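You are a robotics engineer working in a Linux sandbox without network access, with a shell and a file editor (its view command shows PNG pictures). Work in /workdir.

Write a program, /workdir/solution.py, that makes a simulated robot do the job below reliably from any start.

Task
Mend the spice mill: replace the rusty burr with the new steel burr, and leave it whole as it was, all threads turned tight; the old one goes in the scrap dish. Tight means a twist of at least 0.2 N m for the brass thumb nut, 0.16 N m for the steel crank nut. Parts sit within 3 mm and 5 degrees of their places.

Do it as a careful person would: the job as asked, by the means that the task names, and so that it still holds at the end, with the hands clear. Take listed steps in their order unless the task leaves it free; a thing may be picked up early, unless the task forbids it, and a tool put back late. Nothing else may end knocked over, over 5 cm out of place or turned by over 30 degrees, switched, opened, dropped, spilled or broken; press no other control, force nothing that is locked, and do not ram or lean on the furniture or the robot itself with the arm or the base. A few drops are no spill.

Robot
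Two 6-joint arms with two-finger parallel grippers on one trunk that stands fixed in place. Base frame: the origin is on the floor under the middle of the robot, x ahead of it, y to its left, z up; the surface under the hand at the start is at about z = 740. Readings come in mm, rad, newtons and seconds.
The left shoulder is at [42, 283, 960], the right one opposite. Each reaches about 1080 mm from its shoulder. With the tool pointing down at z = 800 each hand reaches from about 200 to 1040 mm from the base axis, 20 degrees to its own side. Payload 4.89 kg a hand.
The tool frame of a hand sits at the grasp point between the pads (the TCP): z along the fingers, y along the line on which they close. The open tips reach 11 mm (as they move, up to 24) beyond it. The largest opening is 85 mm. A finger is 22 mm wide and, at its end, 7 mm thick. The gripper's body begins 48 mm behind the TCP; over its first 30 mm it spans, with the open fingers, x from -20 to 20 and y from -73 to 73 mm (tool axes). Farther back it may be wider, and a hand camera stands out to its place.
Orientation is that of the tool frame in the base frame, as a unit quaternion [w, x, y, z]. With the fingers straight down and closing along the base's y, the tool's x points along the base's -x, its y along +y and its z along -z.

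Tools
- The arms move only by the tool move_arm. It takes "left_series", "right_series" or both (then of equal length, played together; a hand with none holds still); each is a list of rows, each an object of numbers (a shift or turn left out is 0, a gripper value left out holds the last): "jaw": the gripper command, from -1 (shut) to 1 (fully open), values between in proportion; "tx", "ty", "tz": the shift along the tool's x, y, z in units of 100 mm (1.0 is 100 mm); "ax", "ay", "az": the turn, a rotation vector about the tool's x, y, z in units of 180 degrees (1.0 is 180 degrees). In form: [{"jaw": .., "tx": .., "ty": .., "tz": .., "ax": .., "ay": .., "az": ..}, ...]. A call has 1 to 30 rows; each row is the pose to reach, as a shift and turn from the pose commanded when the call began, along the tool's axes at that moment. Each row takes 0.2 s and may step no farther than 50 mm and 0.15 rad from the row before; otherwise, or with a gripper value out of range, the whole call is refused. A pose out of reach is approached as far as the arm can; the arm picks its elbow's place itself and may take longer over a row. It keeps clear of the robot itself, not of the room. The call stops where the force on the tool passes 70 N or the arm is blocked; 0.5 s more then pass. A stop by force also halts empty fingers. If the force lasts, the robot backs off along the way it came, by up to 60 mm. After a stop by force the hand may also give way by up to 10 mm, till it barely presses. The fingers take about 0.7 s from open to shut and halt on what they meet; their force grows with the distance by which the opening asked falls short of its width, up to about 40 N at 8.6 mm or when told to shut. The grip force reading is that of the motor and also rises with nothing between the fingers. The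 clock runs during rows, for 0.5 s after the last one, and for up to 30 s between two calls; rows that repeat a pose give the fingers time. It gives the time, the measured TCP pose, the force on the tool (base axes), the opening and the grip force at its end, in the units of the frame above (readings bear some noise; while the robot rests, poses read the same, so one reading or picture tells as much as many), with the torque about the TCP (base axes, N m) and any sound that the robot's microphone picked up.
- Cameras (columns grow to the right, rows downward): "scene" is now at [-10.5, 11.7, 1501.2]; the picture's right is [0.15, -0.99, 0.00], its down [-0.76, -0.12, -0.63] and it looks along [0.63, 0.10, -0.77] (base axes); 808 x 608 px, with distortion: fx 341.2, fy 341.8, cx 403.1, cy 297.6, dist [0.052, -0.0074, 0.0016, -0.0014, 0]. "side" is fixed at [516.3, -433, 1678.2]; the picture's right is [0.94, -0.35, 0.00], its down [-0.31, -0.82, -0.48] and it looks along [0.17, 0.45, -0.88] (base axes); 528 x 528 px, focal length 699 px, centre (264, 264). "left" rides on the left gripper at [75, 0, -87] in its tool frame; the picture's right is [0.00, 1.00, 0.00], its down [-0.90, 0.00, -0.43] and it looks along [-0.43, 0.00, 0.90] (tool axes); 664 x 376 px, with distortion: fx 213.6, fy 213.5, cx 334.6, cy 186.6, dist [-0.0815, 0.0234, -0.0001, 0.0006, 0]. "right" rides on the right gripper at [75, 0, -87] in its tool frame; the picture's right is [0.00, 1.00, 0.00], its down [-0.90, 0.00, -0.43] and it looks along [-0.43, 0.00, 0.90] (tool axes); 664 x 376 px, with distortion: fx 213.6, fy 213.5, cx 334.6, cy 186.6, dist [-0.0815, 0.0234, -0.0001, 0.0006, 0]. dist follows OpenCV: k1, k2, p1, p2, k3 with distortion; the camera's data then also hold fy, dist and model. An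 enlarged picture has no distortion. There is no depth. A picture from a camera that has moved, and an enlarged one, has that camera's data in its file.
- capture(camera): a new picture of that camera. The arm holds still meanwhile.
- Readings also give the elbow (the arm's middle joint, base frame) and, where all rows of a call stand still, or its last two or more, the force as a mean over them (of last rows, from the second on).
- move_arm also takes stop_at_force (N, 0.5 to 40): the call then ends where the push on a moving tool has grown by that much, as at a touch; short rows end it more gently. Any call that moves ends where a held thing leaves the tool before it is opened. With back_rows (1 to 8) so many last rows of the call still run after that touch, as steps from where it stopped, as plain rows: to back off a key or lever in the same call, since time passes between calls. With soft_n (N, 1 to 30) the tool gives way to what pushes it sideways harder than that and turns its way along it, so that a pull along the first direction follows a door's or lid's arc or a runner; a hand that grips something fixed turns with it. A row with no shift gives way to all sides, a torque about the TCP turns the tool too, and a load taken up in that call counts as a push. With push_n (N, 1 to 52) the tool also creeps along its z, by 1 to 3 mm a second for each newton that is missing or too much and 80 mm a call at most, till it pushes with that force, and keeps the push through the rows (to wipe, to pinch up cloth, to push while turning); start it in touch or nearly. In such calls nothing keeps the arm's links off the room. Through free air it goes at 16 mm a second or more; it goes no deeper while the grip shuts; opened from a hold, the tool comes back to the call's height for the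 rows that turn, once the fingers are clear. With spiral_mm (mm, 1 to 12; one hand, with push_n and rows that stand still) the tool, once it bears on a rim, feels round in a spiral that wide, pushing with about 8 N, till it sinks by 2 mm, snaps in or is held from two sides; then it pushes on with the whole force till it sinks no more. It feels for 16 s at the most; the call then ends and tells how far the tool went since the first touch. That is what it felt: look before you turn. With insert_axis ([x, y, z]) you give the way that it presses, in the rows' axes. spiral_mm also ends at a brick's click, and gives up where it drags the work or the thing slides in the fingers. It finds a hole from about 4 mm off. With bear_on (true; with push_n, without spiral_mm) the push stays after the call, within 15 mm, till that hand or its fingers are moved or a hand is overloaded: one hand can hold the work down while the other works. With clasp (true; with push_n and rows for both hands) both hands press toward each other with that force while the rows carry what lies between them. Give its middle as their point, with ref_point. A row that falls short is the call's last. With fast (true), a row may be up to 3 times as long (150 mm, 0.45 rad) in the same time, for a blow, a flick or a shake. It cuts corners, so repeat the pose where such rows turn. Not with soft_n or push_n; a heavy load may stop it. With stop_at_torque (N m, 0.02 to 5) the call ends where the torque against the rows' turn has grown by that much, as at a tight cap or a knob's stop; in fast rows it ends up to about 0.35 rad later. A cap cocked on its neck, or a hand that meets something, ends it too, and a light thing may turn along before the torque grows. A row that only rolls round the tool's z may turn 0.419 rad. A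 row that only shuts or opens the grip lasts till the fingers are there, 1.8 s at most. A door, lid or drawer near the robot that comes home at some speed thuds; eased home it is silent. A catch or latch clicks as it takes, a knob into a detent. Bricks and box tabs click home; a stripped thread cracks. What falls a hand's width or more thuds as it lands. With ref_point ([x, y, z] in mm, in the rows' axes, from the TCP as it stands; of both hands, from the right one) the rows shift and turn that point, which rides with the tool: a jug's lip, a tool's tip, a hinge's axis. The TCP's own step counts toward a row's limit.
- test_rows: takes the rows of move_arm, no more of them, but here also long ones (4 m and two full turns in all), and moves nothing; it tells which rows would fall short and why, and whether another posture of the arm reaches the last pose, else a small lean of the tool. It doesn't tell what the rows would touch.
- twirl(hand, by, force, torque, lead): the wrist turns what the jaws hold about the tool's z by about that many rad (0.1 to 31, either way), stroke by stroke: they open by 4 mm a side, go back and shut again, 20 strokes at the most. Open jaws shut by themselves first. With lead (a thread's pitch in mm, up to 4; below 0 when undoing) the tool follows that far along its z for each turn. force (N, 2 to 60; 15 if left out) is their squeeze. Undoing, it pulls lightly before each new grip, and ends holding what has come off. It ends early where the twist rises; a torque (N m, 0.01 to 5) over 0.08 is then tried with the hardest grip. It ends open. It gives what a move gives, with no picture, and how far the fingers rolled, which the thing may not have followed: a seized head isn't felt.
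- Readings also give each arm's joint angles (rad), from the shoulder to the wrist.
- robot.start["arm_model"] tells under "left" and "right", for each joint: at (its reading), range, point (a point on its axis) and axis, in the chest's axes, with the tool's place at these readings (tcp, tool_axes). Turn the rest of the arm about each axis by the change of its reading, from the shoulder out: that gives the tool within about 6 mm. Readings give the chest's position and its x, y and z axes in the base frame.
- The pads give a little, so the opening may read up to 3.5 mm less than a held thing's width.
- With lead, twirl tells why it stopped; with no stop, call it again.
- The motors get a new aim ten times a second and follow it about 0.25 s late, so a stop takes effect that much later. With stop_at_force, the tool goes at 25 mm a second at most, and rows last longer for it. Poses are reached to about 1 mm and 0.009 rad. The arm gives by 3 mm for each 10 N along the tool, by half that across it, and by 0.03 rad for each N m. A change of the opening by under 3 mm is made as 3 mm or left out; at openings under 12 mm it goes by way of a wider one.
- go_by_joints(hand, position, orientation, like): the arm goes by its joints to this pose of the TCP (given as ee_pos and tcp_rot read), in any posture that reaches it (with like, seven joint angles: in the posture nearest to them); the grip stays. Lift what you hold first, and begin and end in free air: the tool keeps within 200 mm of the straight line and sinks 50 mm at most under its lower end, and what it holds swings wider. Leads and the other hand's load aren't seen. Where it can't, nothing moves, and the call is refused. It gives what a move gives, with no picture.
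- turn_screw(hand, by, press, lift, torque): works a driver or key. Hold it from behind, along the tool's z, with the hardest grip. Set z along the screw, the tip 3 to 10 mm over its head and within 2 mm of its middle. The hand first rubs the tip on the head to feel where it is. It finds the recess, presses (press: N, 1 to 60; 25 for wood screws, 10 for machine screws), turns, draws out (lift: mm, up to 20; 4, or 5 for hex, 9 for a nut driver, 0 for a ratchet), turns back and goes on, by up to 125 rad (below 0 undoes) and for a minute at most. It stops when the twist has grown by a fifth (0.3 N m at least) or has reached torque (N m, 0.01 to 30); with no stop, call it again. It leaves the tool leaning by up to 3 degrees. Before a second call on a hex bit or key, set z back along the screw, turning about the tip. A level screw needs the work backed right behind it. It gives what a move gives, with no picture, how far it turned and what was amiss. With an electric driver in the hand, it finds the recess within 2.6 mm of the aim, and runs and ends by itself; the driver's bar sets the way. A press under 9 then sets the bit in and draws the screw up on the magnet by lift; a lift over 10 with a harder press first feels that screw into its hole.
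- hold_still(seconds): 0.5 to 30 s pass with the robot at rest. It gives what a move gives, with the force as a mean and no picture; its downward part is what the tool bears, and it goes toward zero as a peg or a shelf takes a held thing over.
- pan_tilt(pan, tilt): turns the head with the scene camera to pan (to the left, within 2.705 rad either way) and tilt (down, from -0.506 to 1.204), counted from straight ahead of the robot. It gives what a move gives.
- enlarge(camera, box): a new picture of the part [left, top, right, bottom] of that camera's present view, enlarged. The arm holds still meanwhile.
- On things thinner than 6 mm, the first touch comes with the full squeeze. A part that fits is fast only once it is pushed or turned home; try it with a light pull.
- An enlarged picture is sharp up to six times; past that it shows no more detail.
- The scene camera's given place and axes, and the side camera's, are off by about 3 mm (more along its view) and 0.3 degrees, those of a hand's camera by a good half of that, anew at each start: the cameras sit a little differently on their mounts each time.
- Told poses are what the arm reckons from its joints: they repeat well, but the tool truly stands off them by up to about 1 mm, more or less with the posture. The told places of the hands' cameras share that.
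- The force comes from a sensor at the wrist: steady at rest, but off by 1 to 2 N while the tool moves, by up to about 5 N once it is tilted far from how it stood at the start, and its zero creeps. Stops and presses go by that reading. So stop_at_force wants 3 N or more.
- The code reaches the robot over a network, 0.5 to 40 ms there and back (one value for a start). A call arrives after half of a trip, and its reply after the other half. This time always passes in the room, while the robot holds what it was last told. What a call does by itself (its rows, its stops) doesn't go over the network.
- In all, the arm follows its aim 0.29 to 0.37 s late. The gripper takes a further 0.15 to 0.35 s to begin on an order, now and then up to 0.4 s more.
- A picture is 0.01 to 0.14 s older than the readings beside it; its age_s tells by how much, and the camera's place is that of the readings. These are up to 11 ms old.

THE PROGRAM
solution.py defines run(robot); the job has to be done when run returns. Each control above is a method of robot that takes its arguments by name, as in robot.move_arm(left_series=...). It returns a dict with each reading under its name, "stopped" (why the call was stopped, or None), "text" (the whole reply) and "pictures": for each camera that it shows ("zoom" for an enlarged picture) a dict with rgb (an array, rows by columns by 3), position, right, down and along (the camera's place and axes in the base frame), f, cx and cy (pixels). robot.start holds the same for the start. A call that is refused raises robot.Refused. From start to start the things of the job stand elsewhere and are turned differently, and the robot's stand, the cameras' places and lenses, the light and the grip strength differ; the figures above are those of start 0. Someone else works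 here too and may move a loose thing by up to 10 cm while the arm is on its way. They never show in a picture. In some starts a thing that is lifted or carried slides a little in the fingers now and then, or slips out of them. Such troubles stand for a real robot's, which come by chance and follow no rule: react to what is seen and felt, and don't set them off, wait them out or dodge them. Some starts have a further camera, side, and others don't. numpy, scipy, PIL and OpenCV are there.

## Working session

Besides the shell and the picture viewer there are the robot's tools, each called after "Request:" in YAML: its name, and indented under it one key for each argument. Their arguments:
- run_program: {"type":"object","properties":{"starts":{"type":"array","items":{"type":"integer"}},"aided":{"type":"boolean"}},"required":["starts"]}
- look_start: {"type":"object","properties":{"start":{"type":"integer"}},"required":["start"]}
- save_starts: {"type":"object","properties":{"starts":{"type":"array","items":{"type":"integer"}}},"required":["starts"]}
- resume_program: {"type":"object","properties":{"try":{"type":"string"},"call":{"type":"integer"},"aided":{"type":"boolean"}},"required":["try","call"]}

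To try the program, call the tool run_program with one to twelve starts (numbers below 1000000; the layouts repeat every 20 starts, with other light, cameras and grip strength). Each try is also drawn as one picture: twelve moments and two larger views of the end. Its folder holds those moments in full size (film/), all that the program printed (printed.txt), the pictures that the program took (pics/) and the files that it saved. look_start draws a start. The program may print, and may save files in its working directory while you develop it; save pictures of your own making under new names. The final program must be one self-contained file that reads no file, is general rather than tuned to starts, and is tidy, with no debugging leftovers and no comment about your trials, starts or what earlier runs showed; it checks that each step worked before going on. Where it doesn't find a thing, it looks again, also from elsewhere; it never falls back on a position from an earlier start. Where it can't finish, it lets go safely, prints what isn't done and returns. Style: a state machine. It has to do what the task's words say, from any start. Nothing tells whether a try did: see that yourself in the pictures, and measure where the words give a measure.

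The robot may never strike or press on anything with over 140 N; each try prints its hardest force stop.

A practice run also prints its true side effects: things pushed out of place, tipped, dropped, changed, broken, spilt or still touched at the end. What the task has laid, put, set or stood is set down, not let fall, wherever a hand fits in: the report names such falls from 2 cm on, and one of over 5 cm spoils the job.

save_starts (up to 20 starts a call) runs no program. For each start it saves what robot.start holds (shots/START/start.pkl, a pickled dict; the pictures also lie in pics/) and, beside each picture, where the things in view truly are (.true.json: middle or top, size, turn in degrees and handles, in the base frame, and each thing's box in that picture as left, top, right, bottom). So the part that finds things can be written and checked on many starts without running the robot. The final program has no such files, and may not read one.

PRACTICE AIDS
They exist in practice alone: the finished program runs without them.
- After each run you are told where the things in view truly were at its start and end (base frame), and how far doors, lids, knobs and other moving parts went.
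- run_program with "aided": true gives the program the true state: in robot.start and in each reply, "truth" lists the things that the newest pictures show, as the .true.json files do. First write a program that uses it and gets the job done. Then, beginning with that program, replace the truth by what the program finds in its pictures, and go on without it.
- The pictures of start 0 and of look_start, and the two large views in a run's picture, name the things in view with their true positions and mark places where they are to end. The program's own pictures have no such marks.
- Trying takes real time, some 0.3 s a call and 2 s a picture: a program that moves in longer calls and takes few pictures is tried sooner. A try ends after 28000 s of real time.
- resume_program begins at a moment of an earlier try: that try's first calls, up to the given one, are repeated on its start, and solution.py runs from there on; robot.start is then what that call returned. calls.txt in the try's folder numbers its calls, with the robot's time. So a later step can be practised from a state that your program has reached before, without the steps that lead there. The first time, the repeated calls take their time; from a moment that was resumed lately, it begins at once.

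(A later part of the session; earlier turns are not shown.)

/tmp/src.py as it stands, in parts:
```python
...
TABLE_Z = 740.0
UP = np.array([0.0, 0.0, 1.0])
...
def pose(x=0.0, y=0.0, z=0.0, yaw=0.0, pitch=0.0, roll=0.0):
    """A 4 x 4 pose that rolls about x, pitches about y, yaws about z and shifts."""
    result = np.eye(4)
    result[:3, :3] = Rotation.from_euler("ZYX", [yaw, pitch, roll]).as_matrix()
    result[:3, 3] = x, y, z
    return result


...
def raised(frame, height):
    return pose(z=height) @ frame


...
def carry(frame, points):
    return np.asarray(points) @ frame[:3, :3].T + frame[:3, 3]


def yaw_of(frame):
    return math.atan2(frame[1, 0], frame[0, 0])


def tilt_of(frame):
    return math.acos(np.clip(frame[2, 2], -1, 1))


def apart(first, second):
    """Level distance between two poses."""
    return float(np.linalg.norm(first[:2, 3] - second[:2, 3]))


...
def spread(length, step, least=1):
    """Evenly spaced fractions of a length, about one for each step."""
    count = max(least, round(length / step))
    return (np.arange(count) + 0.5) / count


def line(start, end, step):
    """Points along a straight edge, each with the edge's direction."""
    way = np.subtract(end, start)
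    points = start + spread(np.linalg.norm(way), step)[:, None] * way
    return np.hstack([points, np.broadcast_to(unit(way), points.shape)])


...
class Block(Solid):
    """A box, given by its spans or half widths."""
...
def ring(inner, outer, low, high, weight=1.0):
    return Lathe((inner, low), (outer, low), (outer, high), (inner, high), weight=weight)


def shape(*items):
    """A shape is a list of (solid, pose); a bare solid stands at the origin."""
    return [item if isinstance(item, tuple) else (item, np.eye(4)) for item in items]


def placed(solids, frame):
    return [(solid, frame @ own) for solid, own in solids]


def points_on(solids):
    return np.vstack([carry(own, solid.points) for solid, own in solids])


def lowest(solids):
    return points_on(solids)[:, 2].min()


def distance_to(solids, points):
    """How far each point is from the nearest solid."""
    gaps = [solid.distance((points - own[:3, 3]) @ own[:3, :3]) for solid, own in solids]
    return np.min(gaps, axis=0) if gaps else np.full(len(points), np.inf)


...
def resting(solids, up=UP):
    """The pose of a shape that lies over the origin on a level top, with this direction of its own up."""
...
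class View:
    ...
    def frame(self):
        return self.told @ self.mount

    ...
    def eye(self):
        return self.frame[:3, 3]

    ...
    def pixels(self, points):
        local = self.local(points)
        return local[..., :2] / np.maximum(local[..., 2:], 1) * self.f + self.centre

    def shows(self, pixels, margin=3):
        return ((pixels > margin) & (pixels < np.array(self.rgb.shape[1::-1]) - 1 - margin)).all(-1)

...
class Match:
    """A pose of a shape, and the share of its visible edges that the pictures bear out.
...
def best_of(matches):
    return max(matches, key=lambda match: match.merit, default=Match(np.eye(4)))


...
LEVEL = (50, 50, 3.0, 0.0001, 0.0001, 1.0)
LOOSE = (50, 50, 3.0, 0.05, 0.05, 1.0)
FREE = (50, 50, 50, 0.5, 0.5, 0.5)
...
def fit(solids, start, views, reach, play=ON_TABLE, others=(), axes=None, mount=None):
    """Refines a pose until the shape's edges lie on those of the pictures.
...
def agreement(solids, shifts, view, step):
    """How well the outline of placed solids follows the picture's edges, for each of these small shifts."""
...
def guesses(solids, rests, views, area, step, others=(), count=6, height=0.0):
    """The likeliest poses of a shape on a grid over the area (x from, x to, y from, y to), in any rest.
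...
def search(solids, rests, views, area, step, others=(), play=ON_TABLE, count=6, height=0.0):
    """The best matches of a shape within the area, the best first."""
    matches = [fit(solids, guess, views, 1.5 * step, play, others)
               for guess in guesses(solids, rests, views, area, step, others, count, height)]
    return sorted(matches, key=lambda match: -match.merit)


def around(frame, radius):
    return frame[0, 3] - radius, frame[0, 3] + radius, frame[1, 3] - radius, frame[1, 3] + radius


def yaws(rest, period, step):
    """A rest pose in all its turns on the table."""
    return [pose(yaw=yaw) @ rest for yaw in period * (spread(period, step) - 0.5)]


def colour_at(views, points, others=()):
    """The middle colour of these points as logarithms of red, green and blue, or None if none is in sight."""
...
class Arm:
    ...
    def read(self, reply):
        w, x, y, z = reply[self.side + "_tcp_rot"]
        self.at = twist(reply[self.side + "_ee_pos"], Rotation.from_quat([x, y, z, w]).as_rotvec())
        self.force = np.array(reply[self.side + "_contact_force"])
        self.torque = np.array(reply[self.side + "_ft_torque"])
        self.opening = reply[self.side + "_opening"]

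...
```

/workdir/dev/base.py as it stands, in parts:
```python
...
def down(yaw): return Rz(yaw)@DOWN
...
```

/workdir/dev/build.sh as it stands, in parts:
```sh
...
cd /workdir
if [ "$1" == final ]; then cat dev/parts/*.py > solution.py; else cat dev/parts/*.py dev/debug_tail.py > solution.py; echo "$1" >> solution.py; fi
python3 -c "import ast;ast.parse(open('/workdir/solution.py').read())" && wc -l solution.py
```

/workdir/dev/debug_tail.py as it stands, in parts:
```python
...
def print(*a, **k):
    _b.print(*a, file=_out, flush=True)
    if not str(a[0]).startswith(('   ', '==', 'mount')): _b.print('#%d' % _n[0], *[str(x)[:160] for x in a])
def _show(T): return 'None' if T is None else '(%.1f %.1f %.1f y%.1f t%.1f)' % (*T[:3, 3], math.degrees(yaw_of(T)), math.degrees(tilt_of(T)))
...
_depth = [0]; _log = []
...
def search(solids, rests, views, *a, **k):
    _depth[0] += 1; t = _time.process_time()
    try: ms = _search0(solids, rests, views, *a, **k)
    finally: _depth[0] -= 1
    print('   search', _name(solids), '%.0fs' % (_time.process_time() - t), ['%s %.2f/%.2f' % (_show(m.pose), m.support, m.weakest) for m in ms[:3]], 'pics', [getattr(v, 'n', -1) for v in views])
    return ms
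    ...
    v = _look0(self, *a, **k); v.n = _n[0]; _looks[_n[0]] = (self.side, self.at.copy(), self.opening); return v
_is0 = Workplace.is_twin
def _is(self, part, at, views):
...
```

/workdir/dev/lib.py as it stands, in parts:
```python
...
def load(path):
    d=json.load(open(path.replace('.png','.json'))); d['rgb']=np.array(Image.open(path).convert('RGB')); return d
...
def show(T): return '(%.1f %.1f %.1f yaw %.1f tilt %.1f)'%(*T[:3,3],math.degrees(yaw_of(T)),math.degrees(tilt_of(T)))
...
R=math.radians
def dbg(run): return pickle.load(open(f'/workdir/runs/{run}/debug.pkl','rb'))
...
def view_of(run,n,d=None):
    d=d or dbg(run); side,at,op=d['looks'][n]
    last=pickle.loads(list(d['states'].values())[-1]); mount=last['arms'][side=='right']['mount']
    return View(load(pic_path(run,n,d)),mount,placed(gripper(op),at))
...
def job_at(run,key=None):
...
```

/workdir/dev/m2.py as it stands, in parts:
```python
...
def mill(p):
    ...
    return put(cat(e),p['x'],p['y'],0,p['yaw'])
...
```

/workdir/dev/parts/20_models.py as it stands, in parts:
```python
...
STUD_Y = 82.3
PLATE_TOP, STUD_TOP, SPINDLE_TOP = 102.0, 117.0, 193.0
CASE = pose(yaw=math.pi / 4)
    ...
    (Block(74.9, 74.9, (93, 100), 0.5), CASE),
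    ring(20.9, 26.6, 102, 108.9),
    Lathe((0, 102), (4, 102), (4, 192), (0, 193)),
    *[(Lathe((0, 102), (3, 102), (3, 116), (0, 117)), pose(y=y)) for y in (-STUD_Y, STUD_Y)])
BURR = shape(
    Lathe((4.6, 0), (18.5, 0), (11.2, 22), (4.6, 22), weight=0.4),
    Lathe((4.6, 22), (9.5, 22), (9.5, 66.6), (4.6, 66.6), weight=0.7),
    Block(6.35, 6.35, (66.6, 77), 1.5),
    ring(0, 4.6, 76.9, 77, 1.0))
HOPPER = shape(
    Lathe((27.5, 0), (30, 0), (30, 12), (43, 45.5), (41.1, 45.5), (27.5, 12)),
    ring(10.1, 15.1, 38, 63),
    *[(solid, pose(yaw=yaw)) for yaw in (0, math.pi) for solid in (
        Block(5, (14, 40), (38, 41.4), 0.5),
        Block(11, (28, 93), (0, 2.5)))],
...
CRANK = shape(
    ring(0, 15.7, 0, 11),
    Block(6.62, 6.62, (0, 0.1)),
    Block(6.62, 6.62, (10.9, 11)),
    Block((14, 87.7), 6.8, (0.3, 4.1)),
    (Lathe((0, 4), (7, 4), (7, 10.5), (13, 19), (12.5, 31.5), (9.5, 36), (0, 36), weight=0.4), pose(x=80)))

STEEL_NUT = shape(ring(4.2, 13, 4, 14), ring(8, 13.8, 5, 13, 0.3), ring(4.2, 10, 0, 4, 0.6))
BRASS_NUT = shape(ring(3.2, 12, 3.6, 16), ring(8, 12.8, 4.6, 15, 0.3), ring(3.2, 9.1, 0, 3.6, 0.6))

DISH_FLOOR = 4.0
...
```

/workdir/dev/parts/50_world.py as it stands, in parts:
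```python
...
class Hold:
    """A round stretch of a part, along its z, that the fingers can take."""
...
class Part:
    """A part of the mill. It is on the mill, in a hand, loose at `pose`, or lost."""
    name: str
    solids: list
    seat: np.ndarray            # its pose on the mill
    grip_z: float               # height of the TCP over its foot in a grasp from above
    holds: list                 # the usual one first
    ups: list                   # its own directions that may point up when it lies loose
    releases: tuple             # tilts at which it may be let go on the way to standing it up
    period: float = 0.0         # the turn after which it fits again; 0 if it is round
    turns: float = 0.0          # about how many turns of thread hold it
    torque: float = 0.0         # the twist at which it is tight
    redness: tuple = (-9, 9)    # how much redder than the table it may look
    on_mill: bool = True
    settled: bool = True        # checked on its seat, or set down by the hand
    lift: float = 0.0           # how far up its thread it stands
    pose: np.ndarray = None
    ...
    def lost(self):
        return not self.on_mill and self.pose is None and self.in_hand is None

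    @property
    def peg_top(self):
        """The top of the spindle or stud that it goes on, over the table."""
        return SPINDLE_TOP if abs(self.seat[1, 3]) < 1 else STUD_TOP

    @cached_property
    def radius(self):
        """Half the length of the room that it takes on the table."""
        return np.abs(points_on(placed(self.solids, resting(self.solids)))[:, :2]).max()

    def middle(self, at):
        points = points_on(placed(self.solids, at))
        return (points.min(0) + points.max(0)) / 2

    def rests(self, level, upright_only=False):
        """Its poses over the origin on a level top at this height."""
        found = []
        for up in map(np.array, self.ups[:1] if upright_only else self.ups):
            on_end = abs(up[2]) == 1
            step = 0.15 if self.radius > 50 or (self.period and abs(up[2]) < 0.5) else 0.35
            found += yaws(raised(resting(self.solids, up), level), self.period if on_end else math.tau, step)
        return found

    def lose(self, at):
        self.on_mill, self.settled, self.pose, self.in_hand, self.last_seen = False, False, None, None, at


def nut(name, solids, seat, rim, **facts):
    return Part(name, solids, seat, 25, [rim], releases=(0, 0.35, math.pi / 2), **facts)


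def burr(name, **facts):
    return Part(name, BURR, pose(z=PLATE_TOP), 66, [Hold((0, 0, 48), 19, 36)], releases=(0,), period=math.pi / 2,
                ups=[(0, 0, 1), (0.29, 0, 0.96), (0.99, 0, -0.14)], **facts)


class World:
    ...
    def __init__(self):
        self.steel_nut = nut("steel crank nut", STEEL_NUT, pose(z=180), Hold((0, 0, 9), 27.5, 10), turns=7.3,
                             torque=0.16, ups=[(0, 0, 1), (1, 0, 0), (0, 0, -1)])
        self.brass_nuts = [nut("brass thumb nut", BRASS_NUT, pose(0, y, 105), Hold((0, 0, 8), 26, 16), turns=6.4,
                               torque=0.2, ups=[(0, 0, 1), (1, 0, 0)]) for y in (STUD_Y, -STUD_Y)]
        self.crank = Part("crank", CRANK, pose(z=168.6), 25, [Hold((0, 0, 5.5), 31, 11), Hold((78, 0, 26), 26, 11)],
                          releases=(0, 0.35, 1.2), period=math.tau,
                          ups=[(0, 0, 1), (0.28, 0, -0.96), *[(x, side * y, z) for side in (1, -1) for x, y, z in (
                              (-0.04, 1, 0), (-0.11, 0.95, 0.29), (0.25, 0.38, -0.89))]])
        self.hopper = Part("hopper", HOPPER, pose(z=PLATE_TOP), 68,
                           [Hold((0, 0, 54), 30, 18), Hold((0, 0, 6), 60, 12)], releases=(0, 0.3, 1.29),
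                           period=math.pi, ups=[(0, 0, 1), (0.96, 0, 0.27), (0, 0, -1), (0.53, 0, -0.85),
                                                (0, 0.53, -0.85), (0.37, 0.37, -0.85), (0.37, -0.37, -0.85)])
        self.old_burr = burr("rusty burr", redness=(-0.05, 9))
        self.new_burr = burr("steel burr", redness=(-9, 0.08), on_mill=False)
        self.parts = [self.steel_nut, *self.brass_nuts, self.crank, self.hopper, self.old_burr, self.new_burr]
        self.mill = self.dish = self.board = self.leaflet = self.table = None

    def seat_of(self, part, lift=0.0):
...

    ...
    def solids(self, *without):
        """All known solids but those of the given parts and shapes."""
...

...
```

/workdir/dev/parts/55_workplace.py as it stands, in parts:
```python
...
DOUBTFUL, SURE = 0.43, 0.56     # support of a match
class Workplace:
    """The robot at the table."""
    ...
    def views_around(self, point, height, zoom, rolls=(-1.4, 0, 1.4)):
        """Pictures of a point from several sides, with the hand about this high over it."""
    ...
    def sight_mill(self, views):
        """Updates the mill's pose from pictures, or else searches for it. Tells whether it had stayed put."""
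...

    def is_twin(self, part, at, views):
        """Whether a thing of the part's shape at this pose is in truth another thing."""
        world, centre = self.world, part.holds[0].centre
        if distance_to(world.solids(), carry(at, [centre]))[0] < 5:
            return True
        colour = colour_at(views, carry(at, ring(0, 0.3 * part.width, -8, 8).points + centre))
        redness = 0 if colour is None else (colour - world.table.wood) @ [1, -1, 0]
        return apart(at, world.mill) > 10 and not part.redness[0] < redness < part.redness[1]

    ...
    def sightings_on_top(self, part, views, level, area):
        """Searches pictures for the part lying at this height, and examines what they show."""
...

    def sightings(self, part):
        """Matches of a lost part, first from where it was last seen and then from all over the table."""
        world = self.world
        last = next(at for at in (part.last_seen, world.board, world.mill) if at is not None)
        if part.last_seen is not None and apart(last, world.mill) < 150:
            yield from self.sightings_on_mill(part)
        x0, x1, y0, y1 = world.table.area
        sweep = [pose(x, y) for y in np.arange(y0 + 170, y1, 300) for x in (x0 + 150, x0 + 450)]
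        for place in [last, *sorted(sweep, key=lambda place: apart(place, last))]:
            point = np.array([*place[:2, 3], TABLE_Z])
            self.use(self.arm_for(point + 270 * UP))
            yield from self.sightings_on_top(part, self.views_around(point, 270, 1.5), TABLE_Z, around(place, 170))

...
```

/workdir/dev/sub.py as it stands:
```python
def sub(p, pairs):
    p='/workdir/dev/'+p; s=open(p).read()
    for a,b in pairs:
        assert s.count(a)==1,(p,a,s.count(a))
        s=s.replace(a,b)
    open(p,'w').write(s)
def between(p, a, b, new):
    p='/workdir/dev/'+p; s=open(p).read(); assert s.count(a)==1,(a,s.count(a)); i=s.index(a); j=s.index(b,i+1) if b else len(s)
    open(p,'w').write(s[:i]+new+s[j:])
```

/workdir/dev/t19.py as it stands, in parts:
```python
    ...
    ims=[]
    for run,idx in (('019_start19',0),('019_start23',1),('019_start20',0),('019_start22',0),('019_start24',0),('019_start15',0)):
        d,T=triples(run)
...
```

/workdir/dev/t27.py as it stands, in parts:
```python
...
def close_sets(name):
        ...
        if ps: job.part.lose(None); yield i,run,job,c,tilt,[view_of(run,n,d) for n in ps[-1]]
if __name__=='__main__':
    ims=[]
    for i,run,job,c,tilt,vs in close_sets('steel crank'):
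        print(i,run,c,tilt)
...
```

View /workdir/view/a.png

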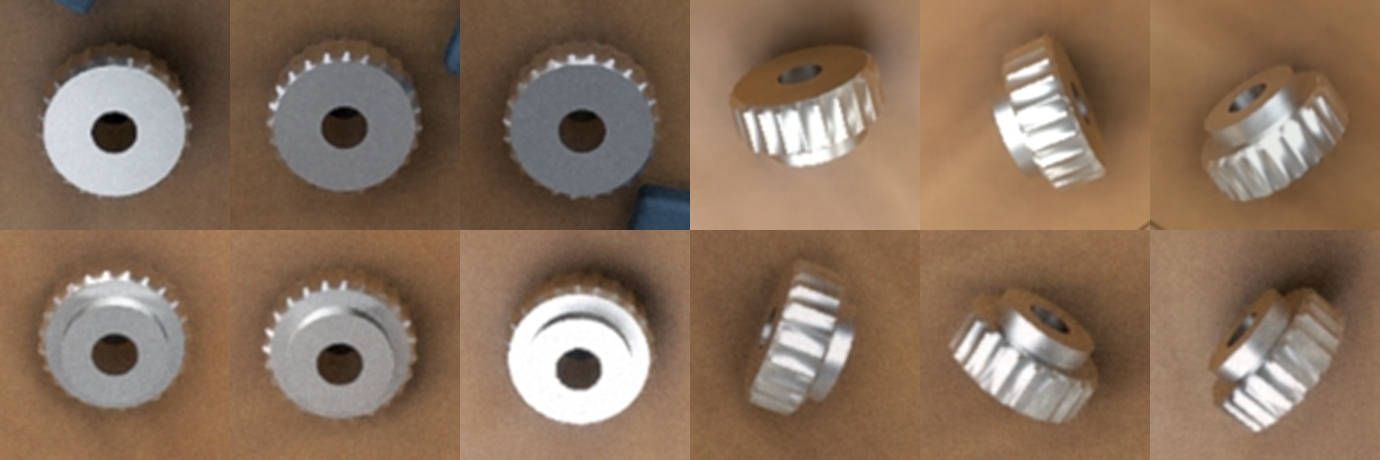

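```bash
cd /workdir; cat > dev/t28.py <<'E'
exec(open('/workdir/dev/t27.py').read().split("if __name__")[0])
class Knurls(Solid):
    def __init__(s,r,low,high,weight,n=12): s.r,s.low,s.high,s.weight,s.n=r,low,high,weight,n
    def edges(s,eye,step): return np.vstack([line(np.array([s.r*math.cos(a),s.r*math.sin(a),s.low]),np.array([s.r*math.cos(a),s.r*math.sin(a),s.high]),step) for a in math.tau*spread(s.n,1)])
    def hides(s,p,r): return np.zeros(len(p),bool)
name=sys.argv[1]; H=14 if name=='steel crank' else 16
def model(p,kw=0):
    hole,rf,z0,rk,k0,k1,rc=p
    return shape(ring(hole,rf,z0,H),ring(8,rk,k0,k1,.3),ring(hole,rc,0,z0,.6),*([Knurls(rk,k0,k1,kw)] if kw else []))
p=np.array([4.2,13,4,13.8,5,13,10.] if H==14 else [3.2,12,3.6,12.8,4.6,15,9.1]); P=(50,50,.3,.01,.01,1)
sets=[]
for i,run,job,c,tilt,vs in close_sets(name):
    if c[2]>765 or (tilt==0 and sum(s[0]==0 for s in sets)>=3): continue
    rests=yaws(raised(resting(model(p),(math.sin(R(tilt)),0,math.cos(R(tilt)))),TABLE_Z),math.tau*(tilt==90),0.15)
    m=search(model(p),rests,vs,around(pose(*c),4),1.5,(),P)[0]; sets.append((tilt,vs,m.pose))
if H==16:
    run='019_start20'; d=dbg(run); ns=[n for n in d['looks'] if np.linalg.norm(d['looks'][n][1][:3,3]-(785,-8,835))<70][:3]; print(ns)
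    if ns:
        vs=[view_of(run,n,d) for n in ns]; m=search(model(p),yaws(raised(resting(model(p),(1,0,0)),TABLE_Z),math.tau,.15),vs,around(pose(785,-8),10),1.5,(),P)[0]; sets.append((90,vs,m.pose))
def report(mod):
    for tilt,vs,at in sets:
        a=fit(mod,at,vs,2,LOOSE); b=best_of(fit(mod,at@pose(z=z,roll=math.pi),vs,2,LOOSE) for z in (H,H+4))
        print('t%d %.2f/%.2f z%.1f flip %.2f/%.2f z%.1f |'%(tilt,a.support,a.weakest,lowest(placed(mod,a.pose))-740,b.support,b.weakest,lowest(placed(mod,b.pose))-740),end=' ')
    print(flush=True)
report(model(p))
def score(p): return sum(fit(model(p),at,vs,1,LOOSE).merit for _,vs,at in sets)/len(sets)/2
best=score(p)
for st in (0.4,0.2):
    for i in range(len(p)):
        for sg in (1,-1):
            while True:
                q=p.copy(); q[i]+=sg*st; s=score(q)
                if s>best+0.002: p,best=q,s
                else: break
print(p,best); report(model(p)); report(model(p,0.6))
E
export OMP_NUM_THREADS=1 OPENBLAS_NUM_THREADS=1; (timeout 560 python3 dev/t28.py "steel crank" > /tmp/a.txt 2>&1 & timeout 560 python3 dev/t28.py brass > /tmp/b.txt 2>&1; wait); cat /tmp/a.txt /tmp/b.txt
```

```text
t0 0.73/0.69 z0.1 flip 0.53/0.52 z3.9 | t0 0.78/0.77 z-0.2 flip 0.58/0.57 z3.8 | t90 0.72/0.58 z0.5 flip 0.54/0.46 z0.7 | t180 0.63/0.62 z0.1 flip 0.60/0.58 z-4.0 | t90 0.64/0.49 z0.1 flip 0.51/0.37 z0.2 | t180 0.62/0.60 z0.3 flip 0.60/0.58 z-3.9 | t180 0.67/0.65 z-0.1 flip 0.60/0.59 z-4.1 | 
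[ 4.2 13.2  4.  13.8  4.6 13.4  9.8] 0.6789184623822287
t0 0.74/0.73 z-0.3 flip 0.54/0.52 z3.3 | t0 0.77/0.75 z-0.2 flip 0.58/0.57 z3.7 | t90 0.73/0.63 z0.4 flip 0.55/0.47 z0.4 | t180 0.64/0.63 z-0.2 flip 0.62/0.59 z-4.2 | t90 0.68/0.59 z-0.1 flip 0.54/0.43 z-0.1 | t180 0.64/0.62 z-0.1 flip 0.61/0.58 z-4.2 | t180 0.67/0.65 z-0.3 flip 0.60/0.59 z-4.3 | 
t0 0.71/0.69 z-0.3 flip 0.53/0.50 z3.4 | t0 0.76/0.74 z-0.2 flip 0.57/0.55 z3.7 | t90 0.71/0.63 z0.2 flip 0.55/0.54 z0.2 | t180 0.63/0.62 z-0.2 flip 0.60/0.58 z-4.3 | t90 0.65/0.55 z-0.1 flip 0.54/0.50 z-0.2 | t180 0.61/0.60 z-0.2 flip 0.61/0.60 z-4.2 | t180 0.66/0.63 z-0.3 flip 0.61/0.59 z-4.5 | 
[327, 329, 331]
t0 0.78/0.77 z0.2 flip 0.56/0.55 z3.9 | t0 0.80/0.78 z0.2 flip 0.56/0.56 z3.9 | t180 0.72/0.71 z-0.2 flip 0.68/0.66 z-3.9 | t0 0.76/0.74 z-0.2 flip 0.55/0.53 z3.4 | t180 0.69/0.69 z0.2 flip 0.66/0.65 z-3.3 | t180 0.65/0.64 z-0.1 flip 0.67/0.66 z-3.4 | t180 0.66/0.65 z-0.1 flip 0.66/0.65 z-3.5 | t180 0.66/0.64 z-0.1 flip 0.65/0.62 z-3.5 | t90 0.65/0.48 z-0.6 flip 0.46/0.34 z-0.5 | 
[ 3.2 12.2  3.6 12.8  4.6 15.4  9.1] 0.6996777014002997
t0 0.78/0.77 z0.1 flip 0.56/0.55 z3.7 | t0 0.78/0.77 z-0.2 flip 0.56/0.55 z3.7 | t180 0.71/0.69 z-0.2 flip 0.70/0.66 z-4.2 | t0 0.77/0.75 z-0.4 flip 0.56/0.54 z3.4 | t180 0.70/0.69 z0.1 flip 0.69/0.67 z-3.5 | t180 0.67/0.65 z-0.1 flip 0.69/0.66 z-3.6 | t180 0.67/0.67 z-0.1 flip 0.68/0.67 z-3.5 | t180 0.67/0.66 z-0.1 flip 0.65/0.62 z-3.7 | t90 0.66/0.55 z-0.7 flip 0.45/0.36 z-0.9 | 
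t0 0.73/0.70 z0.1 flip 0.53/0.51 z3.7 | t0 0.74/0.72 z-0.3 flip 0.55/0.55 z3.4 | t180 0.69/0.68 z-0.0 flip 0.66/0.61 z-4.3 | t0 0.74/0.71 z-0.4 flip 0.55/0.53 z3.5 | t180 0.68/0.67 z0.1 flip 0.66/0.64 z-3.5 | t180 0.65/0.62 z-0.0 flip 0.66/0.65 z-3.5 | t180 0.64/0.63 z-0.1 flip 0.65/0.63 z-3.5 | t180 0.65/0.63 z-0.0 flip 0.62/0.61 z-3.7 | t90 0.60/0.46 z-0.9 flip 0.44/0.39 z-0.9 | 
```

```bash
cd /workdir; python3 - <<'E'
exec(open('/workdir/dev/sub.py').read())
sub('parts/20_models.py',[
('''STEEL_NUT = shape(ring(4.2, 13, 4, 14), ring(8, 13.8, 5, 13, 0.3), ring(4.2, 10, 0, 4, 0.6))
BRASS_NUT = shape(ring(3.2, 12, 3.6, 16), ring(8, 12.8, 4.6, 15, 0.3), ring(3.2, 9.1, 0, 3.6, 0.6))
''','''CRANK_HUB = shape(ring(7.3, 15.7, 0, 11))

STEEL_NUT = shape(ring(4.2, 13.2, 4, 14), ring(8, 13.8, 4.6, 13.4, 0.3), ring(4.2, 9.8, 0, 4, 0.6))
BRASS_NUT = shape(ring(3.2, 12.2, 3.6, 16), ring(8, 12.8, 4.6, 15.4, 0.3), ring(3.2, 9.1, 0, 3.6, 0.6))
'''),
("pose(x=80)))\n\nCRANK_HUB","pose(x=80)))\nCRANK_HUB"),
('''    ring(20.9, 26.6, 102, 108.9),
''','''    (Block(70.0, 70.0, (93, 102), 0.0), CASE),
    ring(20.9, 26.6, 102, 108.9),
'''),
])
sub('parts/50_world.py',[
('''    solids: list
    seat: np.ndarray  ''','''    solids: list
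    core: list                  # its solids that are round about z
    seat: np.ndarray  '''),
("    ups: list                   # its own directions that may point up when it lies loose\n",""),
('''    def rests(self, level, upright_only=False):
        """Its poses over the origin on a level top at this height."""
        found = []
        for up in map(np.array, self.ups[:1] if upright_only else self.ups):
            on_end = abs(up[2]) == 1
            step = 0.15 if self.radius > 50 or (self.period and abs(up[2]) < 0.5) else 0.35
            found += yaws(raised(resting(self.solids, up), level), self.period if on_end else math.tau, step)
        return found
''','''    @cached_property
    def centre(self):
        """The middle of its core, in its own frame."""
        heights = points_on(self.core)[:, 2]
        return (heights.min() + heights.max()) / 2 * UP

    @cached_property
    def attitudes(self):
        """Poses of its core over the origin on a level top, with the axis in all directions."""
        size = np.linalg.norm(points_on(self.core) - self.centre, axis=1).max()
        step = math.pi / 2 / max(3, round(size / 7))
        return [rest for tilt in np.arange(0, math.pi + 0.01, step)
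                for rest in yaws(resting(self.core, pose(pitch=tilt)[:3, 2]), math.tau, step / (math.sin(tilt) + 1e-6))]

    def turned(self, spin=0.0, over=False):
        """The change of its pose by a turn about its axis, and perhaps upside down."""
        return pose(*self.centre, spin, math.pi * over) @ pose(*-self.centre)
'''),
("return Part(name, solids, seat, 25, [rim]","return Part(name, solids, solids, seat, 25, [rim]"),
('''    return Part(name, BURR, pose(z=PLATE_TOP), 66, [Hold((0, 0, 48), 19, 36)], releases=(0,), period=math.pi / 2,
                ups=[(0, 0, 1), (0.29, 0, 0.96), (0.99, 0, -0.14)], **facts)
''','''    return Part(name, BURR, BURR[:2], pose(z=PLATE_TOP), 66, [Hold((0, 0, 48), 19, 36)], releases=(0,),
                period=math.pi / 2, **facts)
'''),
])
between('parts/50_world.py','        self.steel_nut = nut(','        self.old_burr = burr(','''        self.steel_nut = nut("steel crank nut", STEEL_NUT, pose(z=180), Hold((0, 0, 9), 27.5, 10),
                             turns=7.3, torque=0.16)
        self.brass_nuts = [nut("brass thumb nut", BRASS_NUT, pose(0, y, 105), Hold((0, 0, 10), 26, 12),
                               turns=6.4, torque=0.2) for y in (STUD_Y, -STUD_Y)]
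        self.crank = Part("crank", CRANK, CRANK_HUB, pose(z=168.6), 25,
                          [Hold((0, 0, 5.5), 31, 11), Hold((80, 0, 25.5), 26, 12)],
                          releases=(0, 0.35, 1.2), period=math.tau)
        self.hopper = Part("hopper", HOPPER, HOPPER[:2], pose(z=PLATE_TOP), 68,
                           [Hold((0, 0, 54), 30, 18), Hold((0, 0, 6), 60, 12)],
                           releases=(0, 0.3, 1.29), period=math.pi)
''')
between('parts/55_workplace.py','    def is_twin(','    def sightings(self, part):','''    def is_taken(self, part, at):
        """Whether a known thing stands where the part's core would be."""
        return distance_to(self.world.solids(), carry(at, [part.centre]))[0] < 5

    def has_colour(self, part, at, views):
        """Whether the thing at this pose is as red as the part should be."""
        colour = colour_at(views, carry(at, ring(0, 0.3 * part.width, -8, 8).points + part.holds[0].centre))
        redness = 0 if colour is None else (colour - self.world.table.wood) @ [1, -1, 0]
        return part.redness[0] < redness < part.redness[1]

    def likeliest(self, part, matches, views):
        """The best match that doesn't sink into what bears it; set upright if the pictures bear that out."""
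        others = self.world.solids()

        def worth(match):
            points = points_on(placed(part.solids, match.pose))
            sunk = -min(distance_to(others, points).min(), points[:, 2].min() - TABLE_Z, -1)
            return match.merit - 0.08 * min(sunk, 4)

        best = max(matches, key=worth, default=Match(np.eye(4)))
        if tilt_of(best.pose) > 0.2:
            return best
        upright = fit(part.solids, pose(*best.pose[:3, 3], yaw_of(best.pose)), views, 3, LEVEL, others)
        if upright.pose[2, 3] < TABLE_Z + 2.5:
            upright.pose[2, 3] = TABLE_Z
        return upright if upright.support > best.support - 0.04 else best

    def search_part(self, part, views, area, level, height, step):
        """Matches of a part in any attitude up to this height over a level: first of its core, then of its spin."""
        others, matches, cores = self.world.solids(), [], []

        def misfit(at):
            return -sum(agreement(placed(part.solids, at), np.zeros((1, 3)), view, step)[0] for view in views)

        rests = [raised(rest, level) for rest in part.attitudes]
        for core in search(part.core, rests, views, area, step, others, FREE, 12, height):
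            ends = carry(core.pose, [part.centre - 10 * UP, part.centre + 10 * UP])
            is_new = all(np.abs(ends - other).max() > 2 for other in cores)
            if core.weakest > 0.25 and is_new and not self.is_taken(part, core.pose):
                cores.append(ends)
                for over in (False, True):
                    spins = part.period * spread(part.period, 0.15)
                    at = min((core.pose @ part.turned(spin, over) for spin in spins), key=misfit)
                    matches.append(fit(part.solids, at, views, 1.5 * step, FREE, others))
        return sorted(matches, key=lambda match: -match.merit)

    def examine(self, part, guess):
        """The best match of a part near a guess, in close pictures from several sides."""
        world, middle = self.world, part.middle(guess)
        foot = lowest(placed(part.solids, guess))
        views = self.views_around(middle, middle[2] - foot + 80, 2.2 if part.radius < 50 else 1.5)
        level = max(lowest(placed(part.core, guess)) - 6, TABLE_Z)
        match = self.likeliest(part, [
            fit(part.solids, guess, views, 5, FREE, world.solids()),
            *self.search_part(part, views, around(guess @ pose(*part.centre), 14), level, 12, 2.5)], views)
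        on_clutter = distance_to(world.table.clutter, part.middle(match.pose)[None])[0] < 0
        if (self.is_taken(part, match.pose) or not self.has_colour(part, match.pose, views)
                or on_clutter and match.weakest < SURE):
            return Match(guess)
        return match

    def sightings_in(self, part, views, area, level, height):
        """Searches pictures for the part, and examines the likeliest things that they show."""
        examined = []
        for match in self.search_part(part, views, area, level, height, 4 + part.radius / 40):
            middle = part.middle(match.pose)
            if match.weakest > 0.3 and len(examined) < 2 and all(math.dist(middle, other) > 20 for other in examined):
                examined.append(middle)
                yield self.examine(part, match.pose)

    def sightings_on_mill(self, part):
        """Looks for the part on its own spindle or stud, and then anywhere on the mill."""
        world = self.world
        for _ in range(2):
            views = self.views_around(carry(world.mill, 130 * UP), 160, 1.5, (-2, 0, 2))
            if self.sight_mill(views):
                break
        seat = world.seat_of(part)
        rests = [rest for lift in (0, 6, 12)
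                 for rest in yaws(pose(z=seat[2, 3] + lift), part.period, 2 / max(part.radius / 4, 8))]
        yield self.likeliest(part, [fit(part.solids, guess, views, 5, LOOSE, world.solids())
                                    for guess in guesses(part.solids, rests, views, around(seat, 8), 3)], views)
        yield from self.sightings_in(part, views, around(world.mill, 105), TABLE_Z + PLATE_TOP, 90)

''')
sub('parts/55_workplace.py',[
("yield from self.sightings_on_top(part, self.views_around(point, 270, 1.5), TABLE_Z, around(place, 170))",
 "yield from self.sightings_in(part, self.views_around(point, 270, 1.5), around(place, 170), TABLE_Z, 20)")])
between('debug_tail.py','_is0 = Workplace.is_twin','_cg0 = ','''_is0 = Workplace.has_colour
def _is(self, part, at, views):
    r = _is0(self, part, at, views)
    c = colour_at(views, carry(at, ring(0, 0.3 * part.width, -8, 8).points + part.holds[0].centre))
    if 'burr' in part.name: print('   colour', part.name, _show(at), None if c is None else c - self.world.table.wood, r)
    return r
Workplace.has_colour = _is
_sp0 = Workplace.search_part
def _sp(self, part, views, *a):
    _depth[0] += 2; t = _time.process_time()
    try: ms = _sp0(self, part, views, *a)
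    finally: _depth[0] -= 2
    print('   search_part', '%.0fs' % (_time.process_time() - t), ['%s %.2f/%.2f' % (_show(m.pose), m.support, m.weakest) for m in ms[:3]], 'pics', [getattr(v, 'n', -1) for v in views])
    return ms
Workplace.search_part = _sp
_ex0 = Workplace.examine
def _ex(self, part, guess):
    m = _ex0(self, part, guess); print('   examined', _show(guess), '->', _show(m.pose), '%.2f/%.2f' % (m.support, m.weakest)); return m
Workplace.examine = _ex
''')
sub('debug_tail.py',[("    print('   search', _name","    if not _depth[0]: print('   search', _name")])
E
cat > dev/t26.py <<'E'
exec(open('/workdir/dev/lib.py').read())
S=pickle.load(open('dev/set%s.pkl'%(sys.argv[3] if len(sys.argv)>3 else '020'),'rb')); names=sys.argv[2].split(',')
for i,(run,state,c,tilt,trips) in enumerate(S):
    if i%2!=int(sys.argv[1]): continue
    d=dbg(run); job=job_at(run,state); part=job.part; w=job.world; part.lose(None)
    if not any(part.name.startswith(n) for n in names): continue
    onmill=c[2]>835
    ok=lambda m: np.linalg.norm(carry(m.pose,part.middle(np.eye(4)))-c)<7 and abs(math.degrees(tilt_of(m.pose))-tilt)<15
    tag=lambda m: '%s%.2f'%('*' if ok(m) else 'o' if np.linalg.norm(part.middle(m.pose)-c)<20 else '',m.weakest)
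    for p in trips:
        at=d['looks'][p[0]][1]; vs=[view_of(run,n,d) for n in p]
        if at[2,3]<990 or sum(v.shows(v.pixels(c)) for v in vs)<2: continue
        mill_view=abs(at[2,3]-1030)<5 and apart(at,w.mill)<70
        if onmill!=mill_view or (not onmill and np.abs(at[:2,3]-c[:2]).max()>170): continue
        t=time.time()
        ms=job.search_part(part,vs,*((around(w.mill,105),TABLE_Z+102,90) if onmill else (around(at,170),TABLE_Z,20)),4+part.radius/40)
        s='%d %s %s %d %s t%d %.0fs '%(i,run[-2:],part.name[:9],p[0],'M' if onmill else 'T',tilt,time.time()-t)+' '.join(tag(m) for m in ms[:4])
        ps=[q for q in trips if d['looks'][q[0]][1][2,3]<c[2]+150 and np.linalg.norm(d['looks'][q[0]][1][:2,3]-c[:2])<70]
        g=[m for m in ms if tag(m)[0] in '*o']
        if ps and g:
            t=time.time(); job.views_around=lambda *a,**k:[view_of(run,n,d) for n in ps[-1]]
            s+='  => '+tag(job.examine(part,g[0].pose))+' %.0fs'%(time.time()-t)
        print(s,flush=True); break
E
export OMP_NUM_THREADS=1 OPENBLAS_NUM_THREADS=1; (timeout 570 python3 dev/t26.py 0 cr,st,br,ho,ru > /tmp/a.txt 2>&1 & timeout 570 python3 dev/t26.py 1 cr,st,br,ho,ru > /tmp/b.txt 2>&1; wait); sort -n /tmp/a.txt /tmp/b.txt
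```

```text
0 11 steel cra 54 T t0 17s o0.79 o0.78 o0.63 o0.62  => *0.73 6s
1 11 crank 82 T t75 11s *0.70 o0.52 0.28 0.28  => *0.72 7s
2 11 brass thu 126 T t0 16s *0.77 *0.76 *0.75 o0.73  => *0.77 5s
3 11 hopper 182 M t0 40s 0.27 0.23 o0.15 o0.11
4 13 steel cra 52 M t0 24s *0.66 o0.46 0.27 0.27  => *0.00 4s
5 13 steel cra 69 M t0 23s *0.79 *0.77 0.65 o0.64  => *0.70 5s
6 13 crank 131 T t167 14s *0.61 *0.61 0.54 0.54  => *0.69 13s
7 13 brass thu 223 M t0 23s 0.28 0.26
8 13 hopper 256 M t0 39s 0.25 o0.15
9 13 hopper 276 T t73 38s o0.26 0.26 o0.21 0.20  => *0.60 7s
10 13 rusty bur 302 T t0 32s *0.65 *0.55 o0.52 o0.51  => *0.72 8s
11 13 brass thu 374 T t0 14s *0.84 *0.80 o0.76 o0.68  => *0.78 6s
12 13 brass thu 404 T t180 17s o0.80 o0.75 o0.76 *0.73  => *0.70 7s
13 14 steel cra 52 M t3 20s *0.65 *0.65 o0.50 o0.49  => *0.64 5s
14 16 steel cra 53 M t1 23s *0.66 *0.64 o0.49 o0.48  => *0.57 8s
15 17 steel cra 59 T t0 15s *0.81 *0.81 o0.65 o0.64  => *0.77 5s
16 17 brass thu 116 T t0 14s *0.84 *0.83 *0.82 o0.77  => *0.74 6s
17 17 hopper 168 M t0 41s 0.26 0.20 o0.15 0.07
18 17 hopper 242 T t0 45s *0.71 *0.71 *0.71 *0.71  => *0.72 20s
19 17 crank 363 T t90 16s o0.37 o0.37 o0.38 o0.38  => *0.72 10s
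20 17 crank 402 T t75 13s *0.68 0.44 o0.44 o0.44  => *0.75 8s
21 19 steel cra 57 M t180 22s o0.69 *0.66  => *0.64 5s
22 19 steel cra 83 T t90 12s *0.43 o0.43 o0.43 o0.41  => *0.63 5s
23 19 crank 134 T t75 15s 0.31 0.31 0.26 0.25
24 t2 steel cra 59 T t180 12s o0.67 *0.61 0.32 0.15  => *0.63 4s
25 t2 crank 97 T t0 13s *0.74 *0.74 0.66 0.65  => *0.76 10s
26 t2 brass thu 162 M t0 19s o0.28 0.15 0.15 0.23
27 t2 brass thu 259 T t0 12s *0.73 *0.72 *0.72 *0.69  => *0.72 4s
28 t2 brass thu 312 T t0 14s *0.71 *0.70 *0.70 o0.67  => *0.73 4s
29 t2 crank 410 T t0 11s *0.78 *0.78 0.64 0.64  => *0.81 11s
30 t2 crank 474 T t90 15s *0.63 *0.63 0.35 0.34  => *0.72 6s
31 t2 crank 516 T t0 10s *0.74 *0.73 0.58 0.58  => *0.75 8s
32 t2 steel cra 575 T t90 15s o0.44 o0.40 o0.38 o0.39  => *0.59 4s
33 t4 steel cra 66 T t180 12s o0.67 o0.62 o0.62 *0.56  => *0.63 5s
34 t4 crank 91 M t20 8s 
35 t4 crank 113 T t0 13s *0.72 *0.72 0.59 0.59  => *0.76 8s
36 t4 brass thu 150 T t180 14s o0.79 o0.76 o0.67 *0.68  => *0.70 4s
37 t4 hopper 203 M t0 33s o0.27 o0.11
38 t4 brass thu 348 T t180 11s o0.77 o0.74 o0.74 o0.67  => *0.64 4s
39 t4 brass thu 371 T t180 12s o0.73 o0.73 o0.72 o0.71  => *0.67 5s
40 t4 brass thu 418 T t180 13s o0.66 o0.67 o0.66 o0.62  => *0.67 4s
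41 t6 brass thu 101 T t0 15s *0.85 *0.82 *0.79 o0.69  => *0.77 4s
42 t6 hopper 153 M t0 34s 
43 t6 steel bur 203 T t97 26s *0.60 *0.48 o0.30 o0.31  => *0.73 4s
45 t8 crank 66 M t58 12s *0.61 *0.61 0.48 0.48  => *0.64 6s
```

```bash
cd /workdir && wc -l dev/parts/* && cat dev/build.sh && ls runs | tail -30
```

```text
  235 dev/parts/10_geometry.py
   76 dev/parts/20_models.py
  301 dev/parts/30_vision.py
  214 dev/parts/40_arm.py
  263 dev/parts/50_world.py
  327 dev/parts/55_workplace.py
  487 dev/parts/60_job.py
 1903 total
#!/bin/bash
# build.sh [final | extra python line for the debug tail]
cd /workdir
if [ "$1" == final ]; then cat dev/parts/*.py > solution.py; else cat dev/parts/*.py dev/debug_tail.py > solution.py; echo "$1" >> solution.py; fi
python3 -c "import ast;ast.parse(open('/workdir/solution.py').read())" && wc -l solution.py
018_start12
018_start13
018_start14
018_start4
018_start8
018_start9
019_start15
019_start16
019_start17
019_start18
019_start19
019_start20
019_start21
019_start22
019_start23
019_start24
019_start25
019_start26
020_start0
020_start11
020_start13
020_start14
020_start16
020_start17
020_start19
020_start2
020_start4
020_start6
020_start8
020_start9
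```

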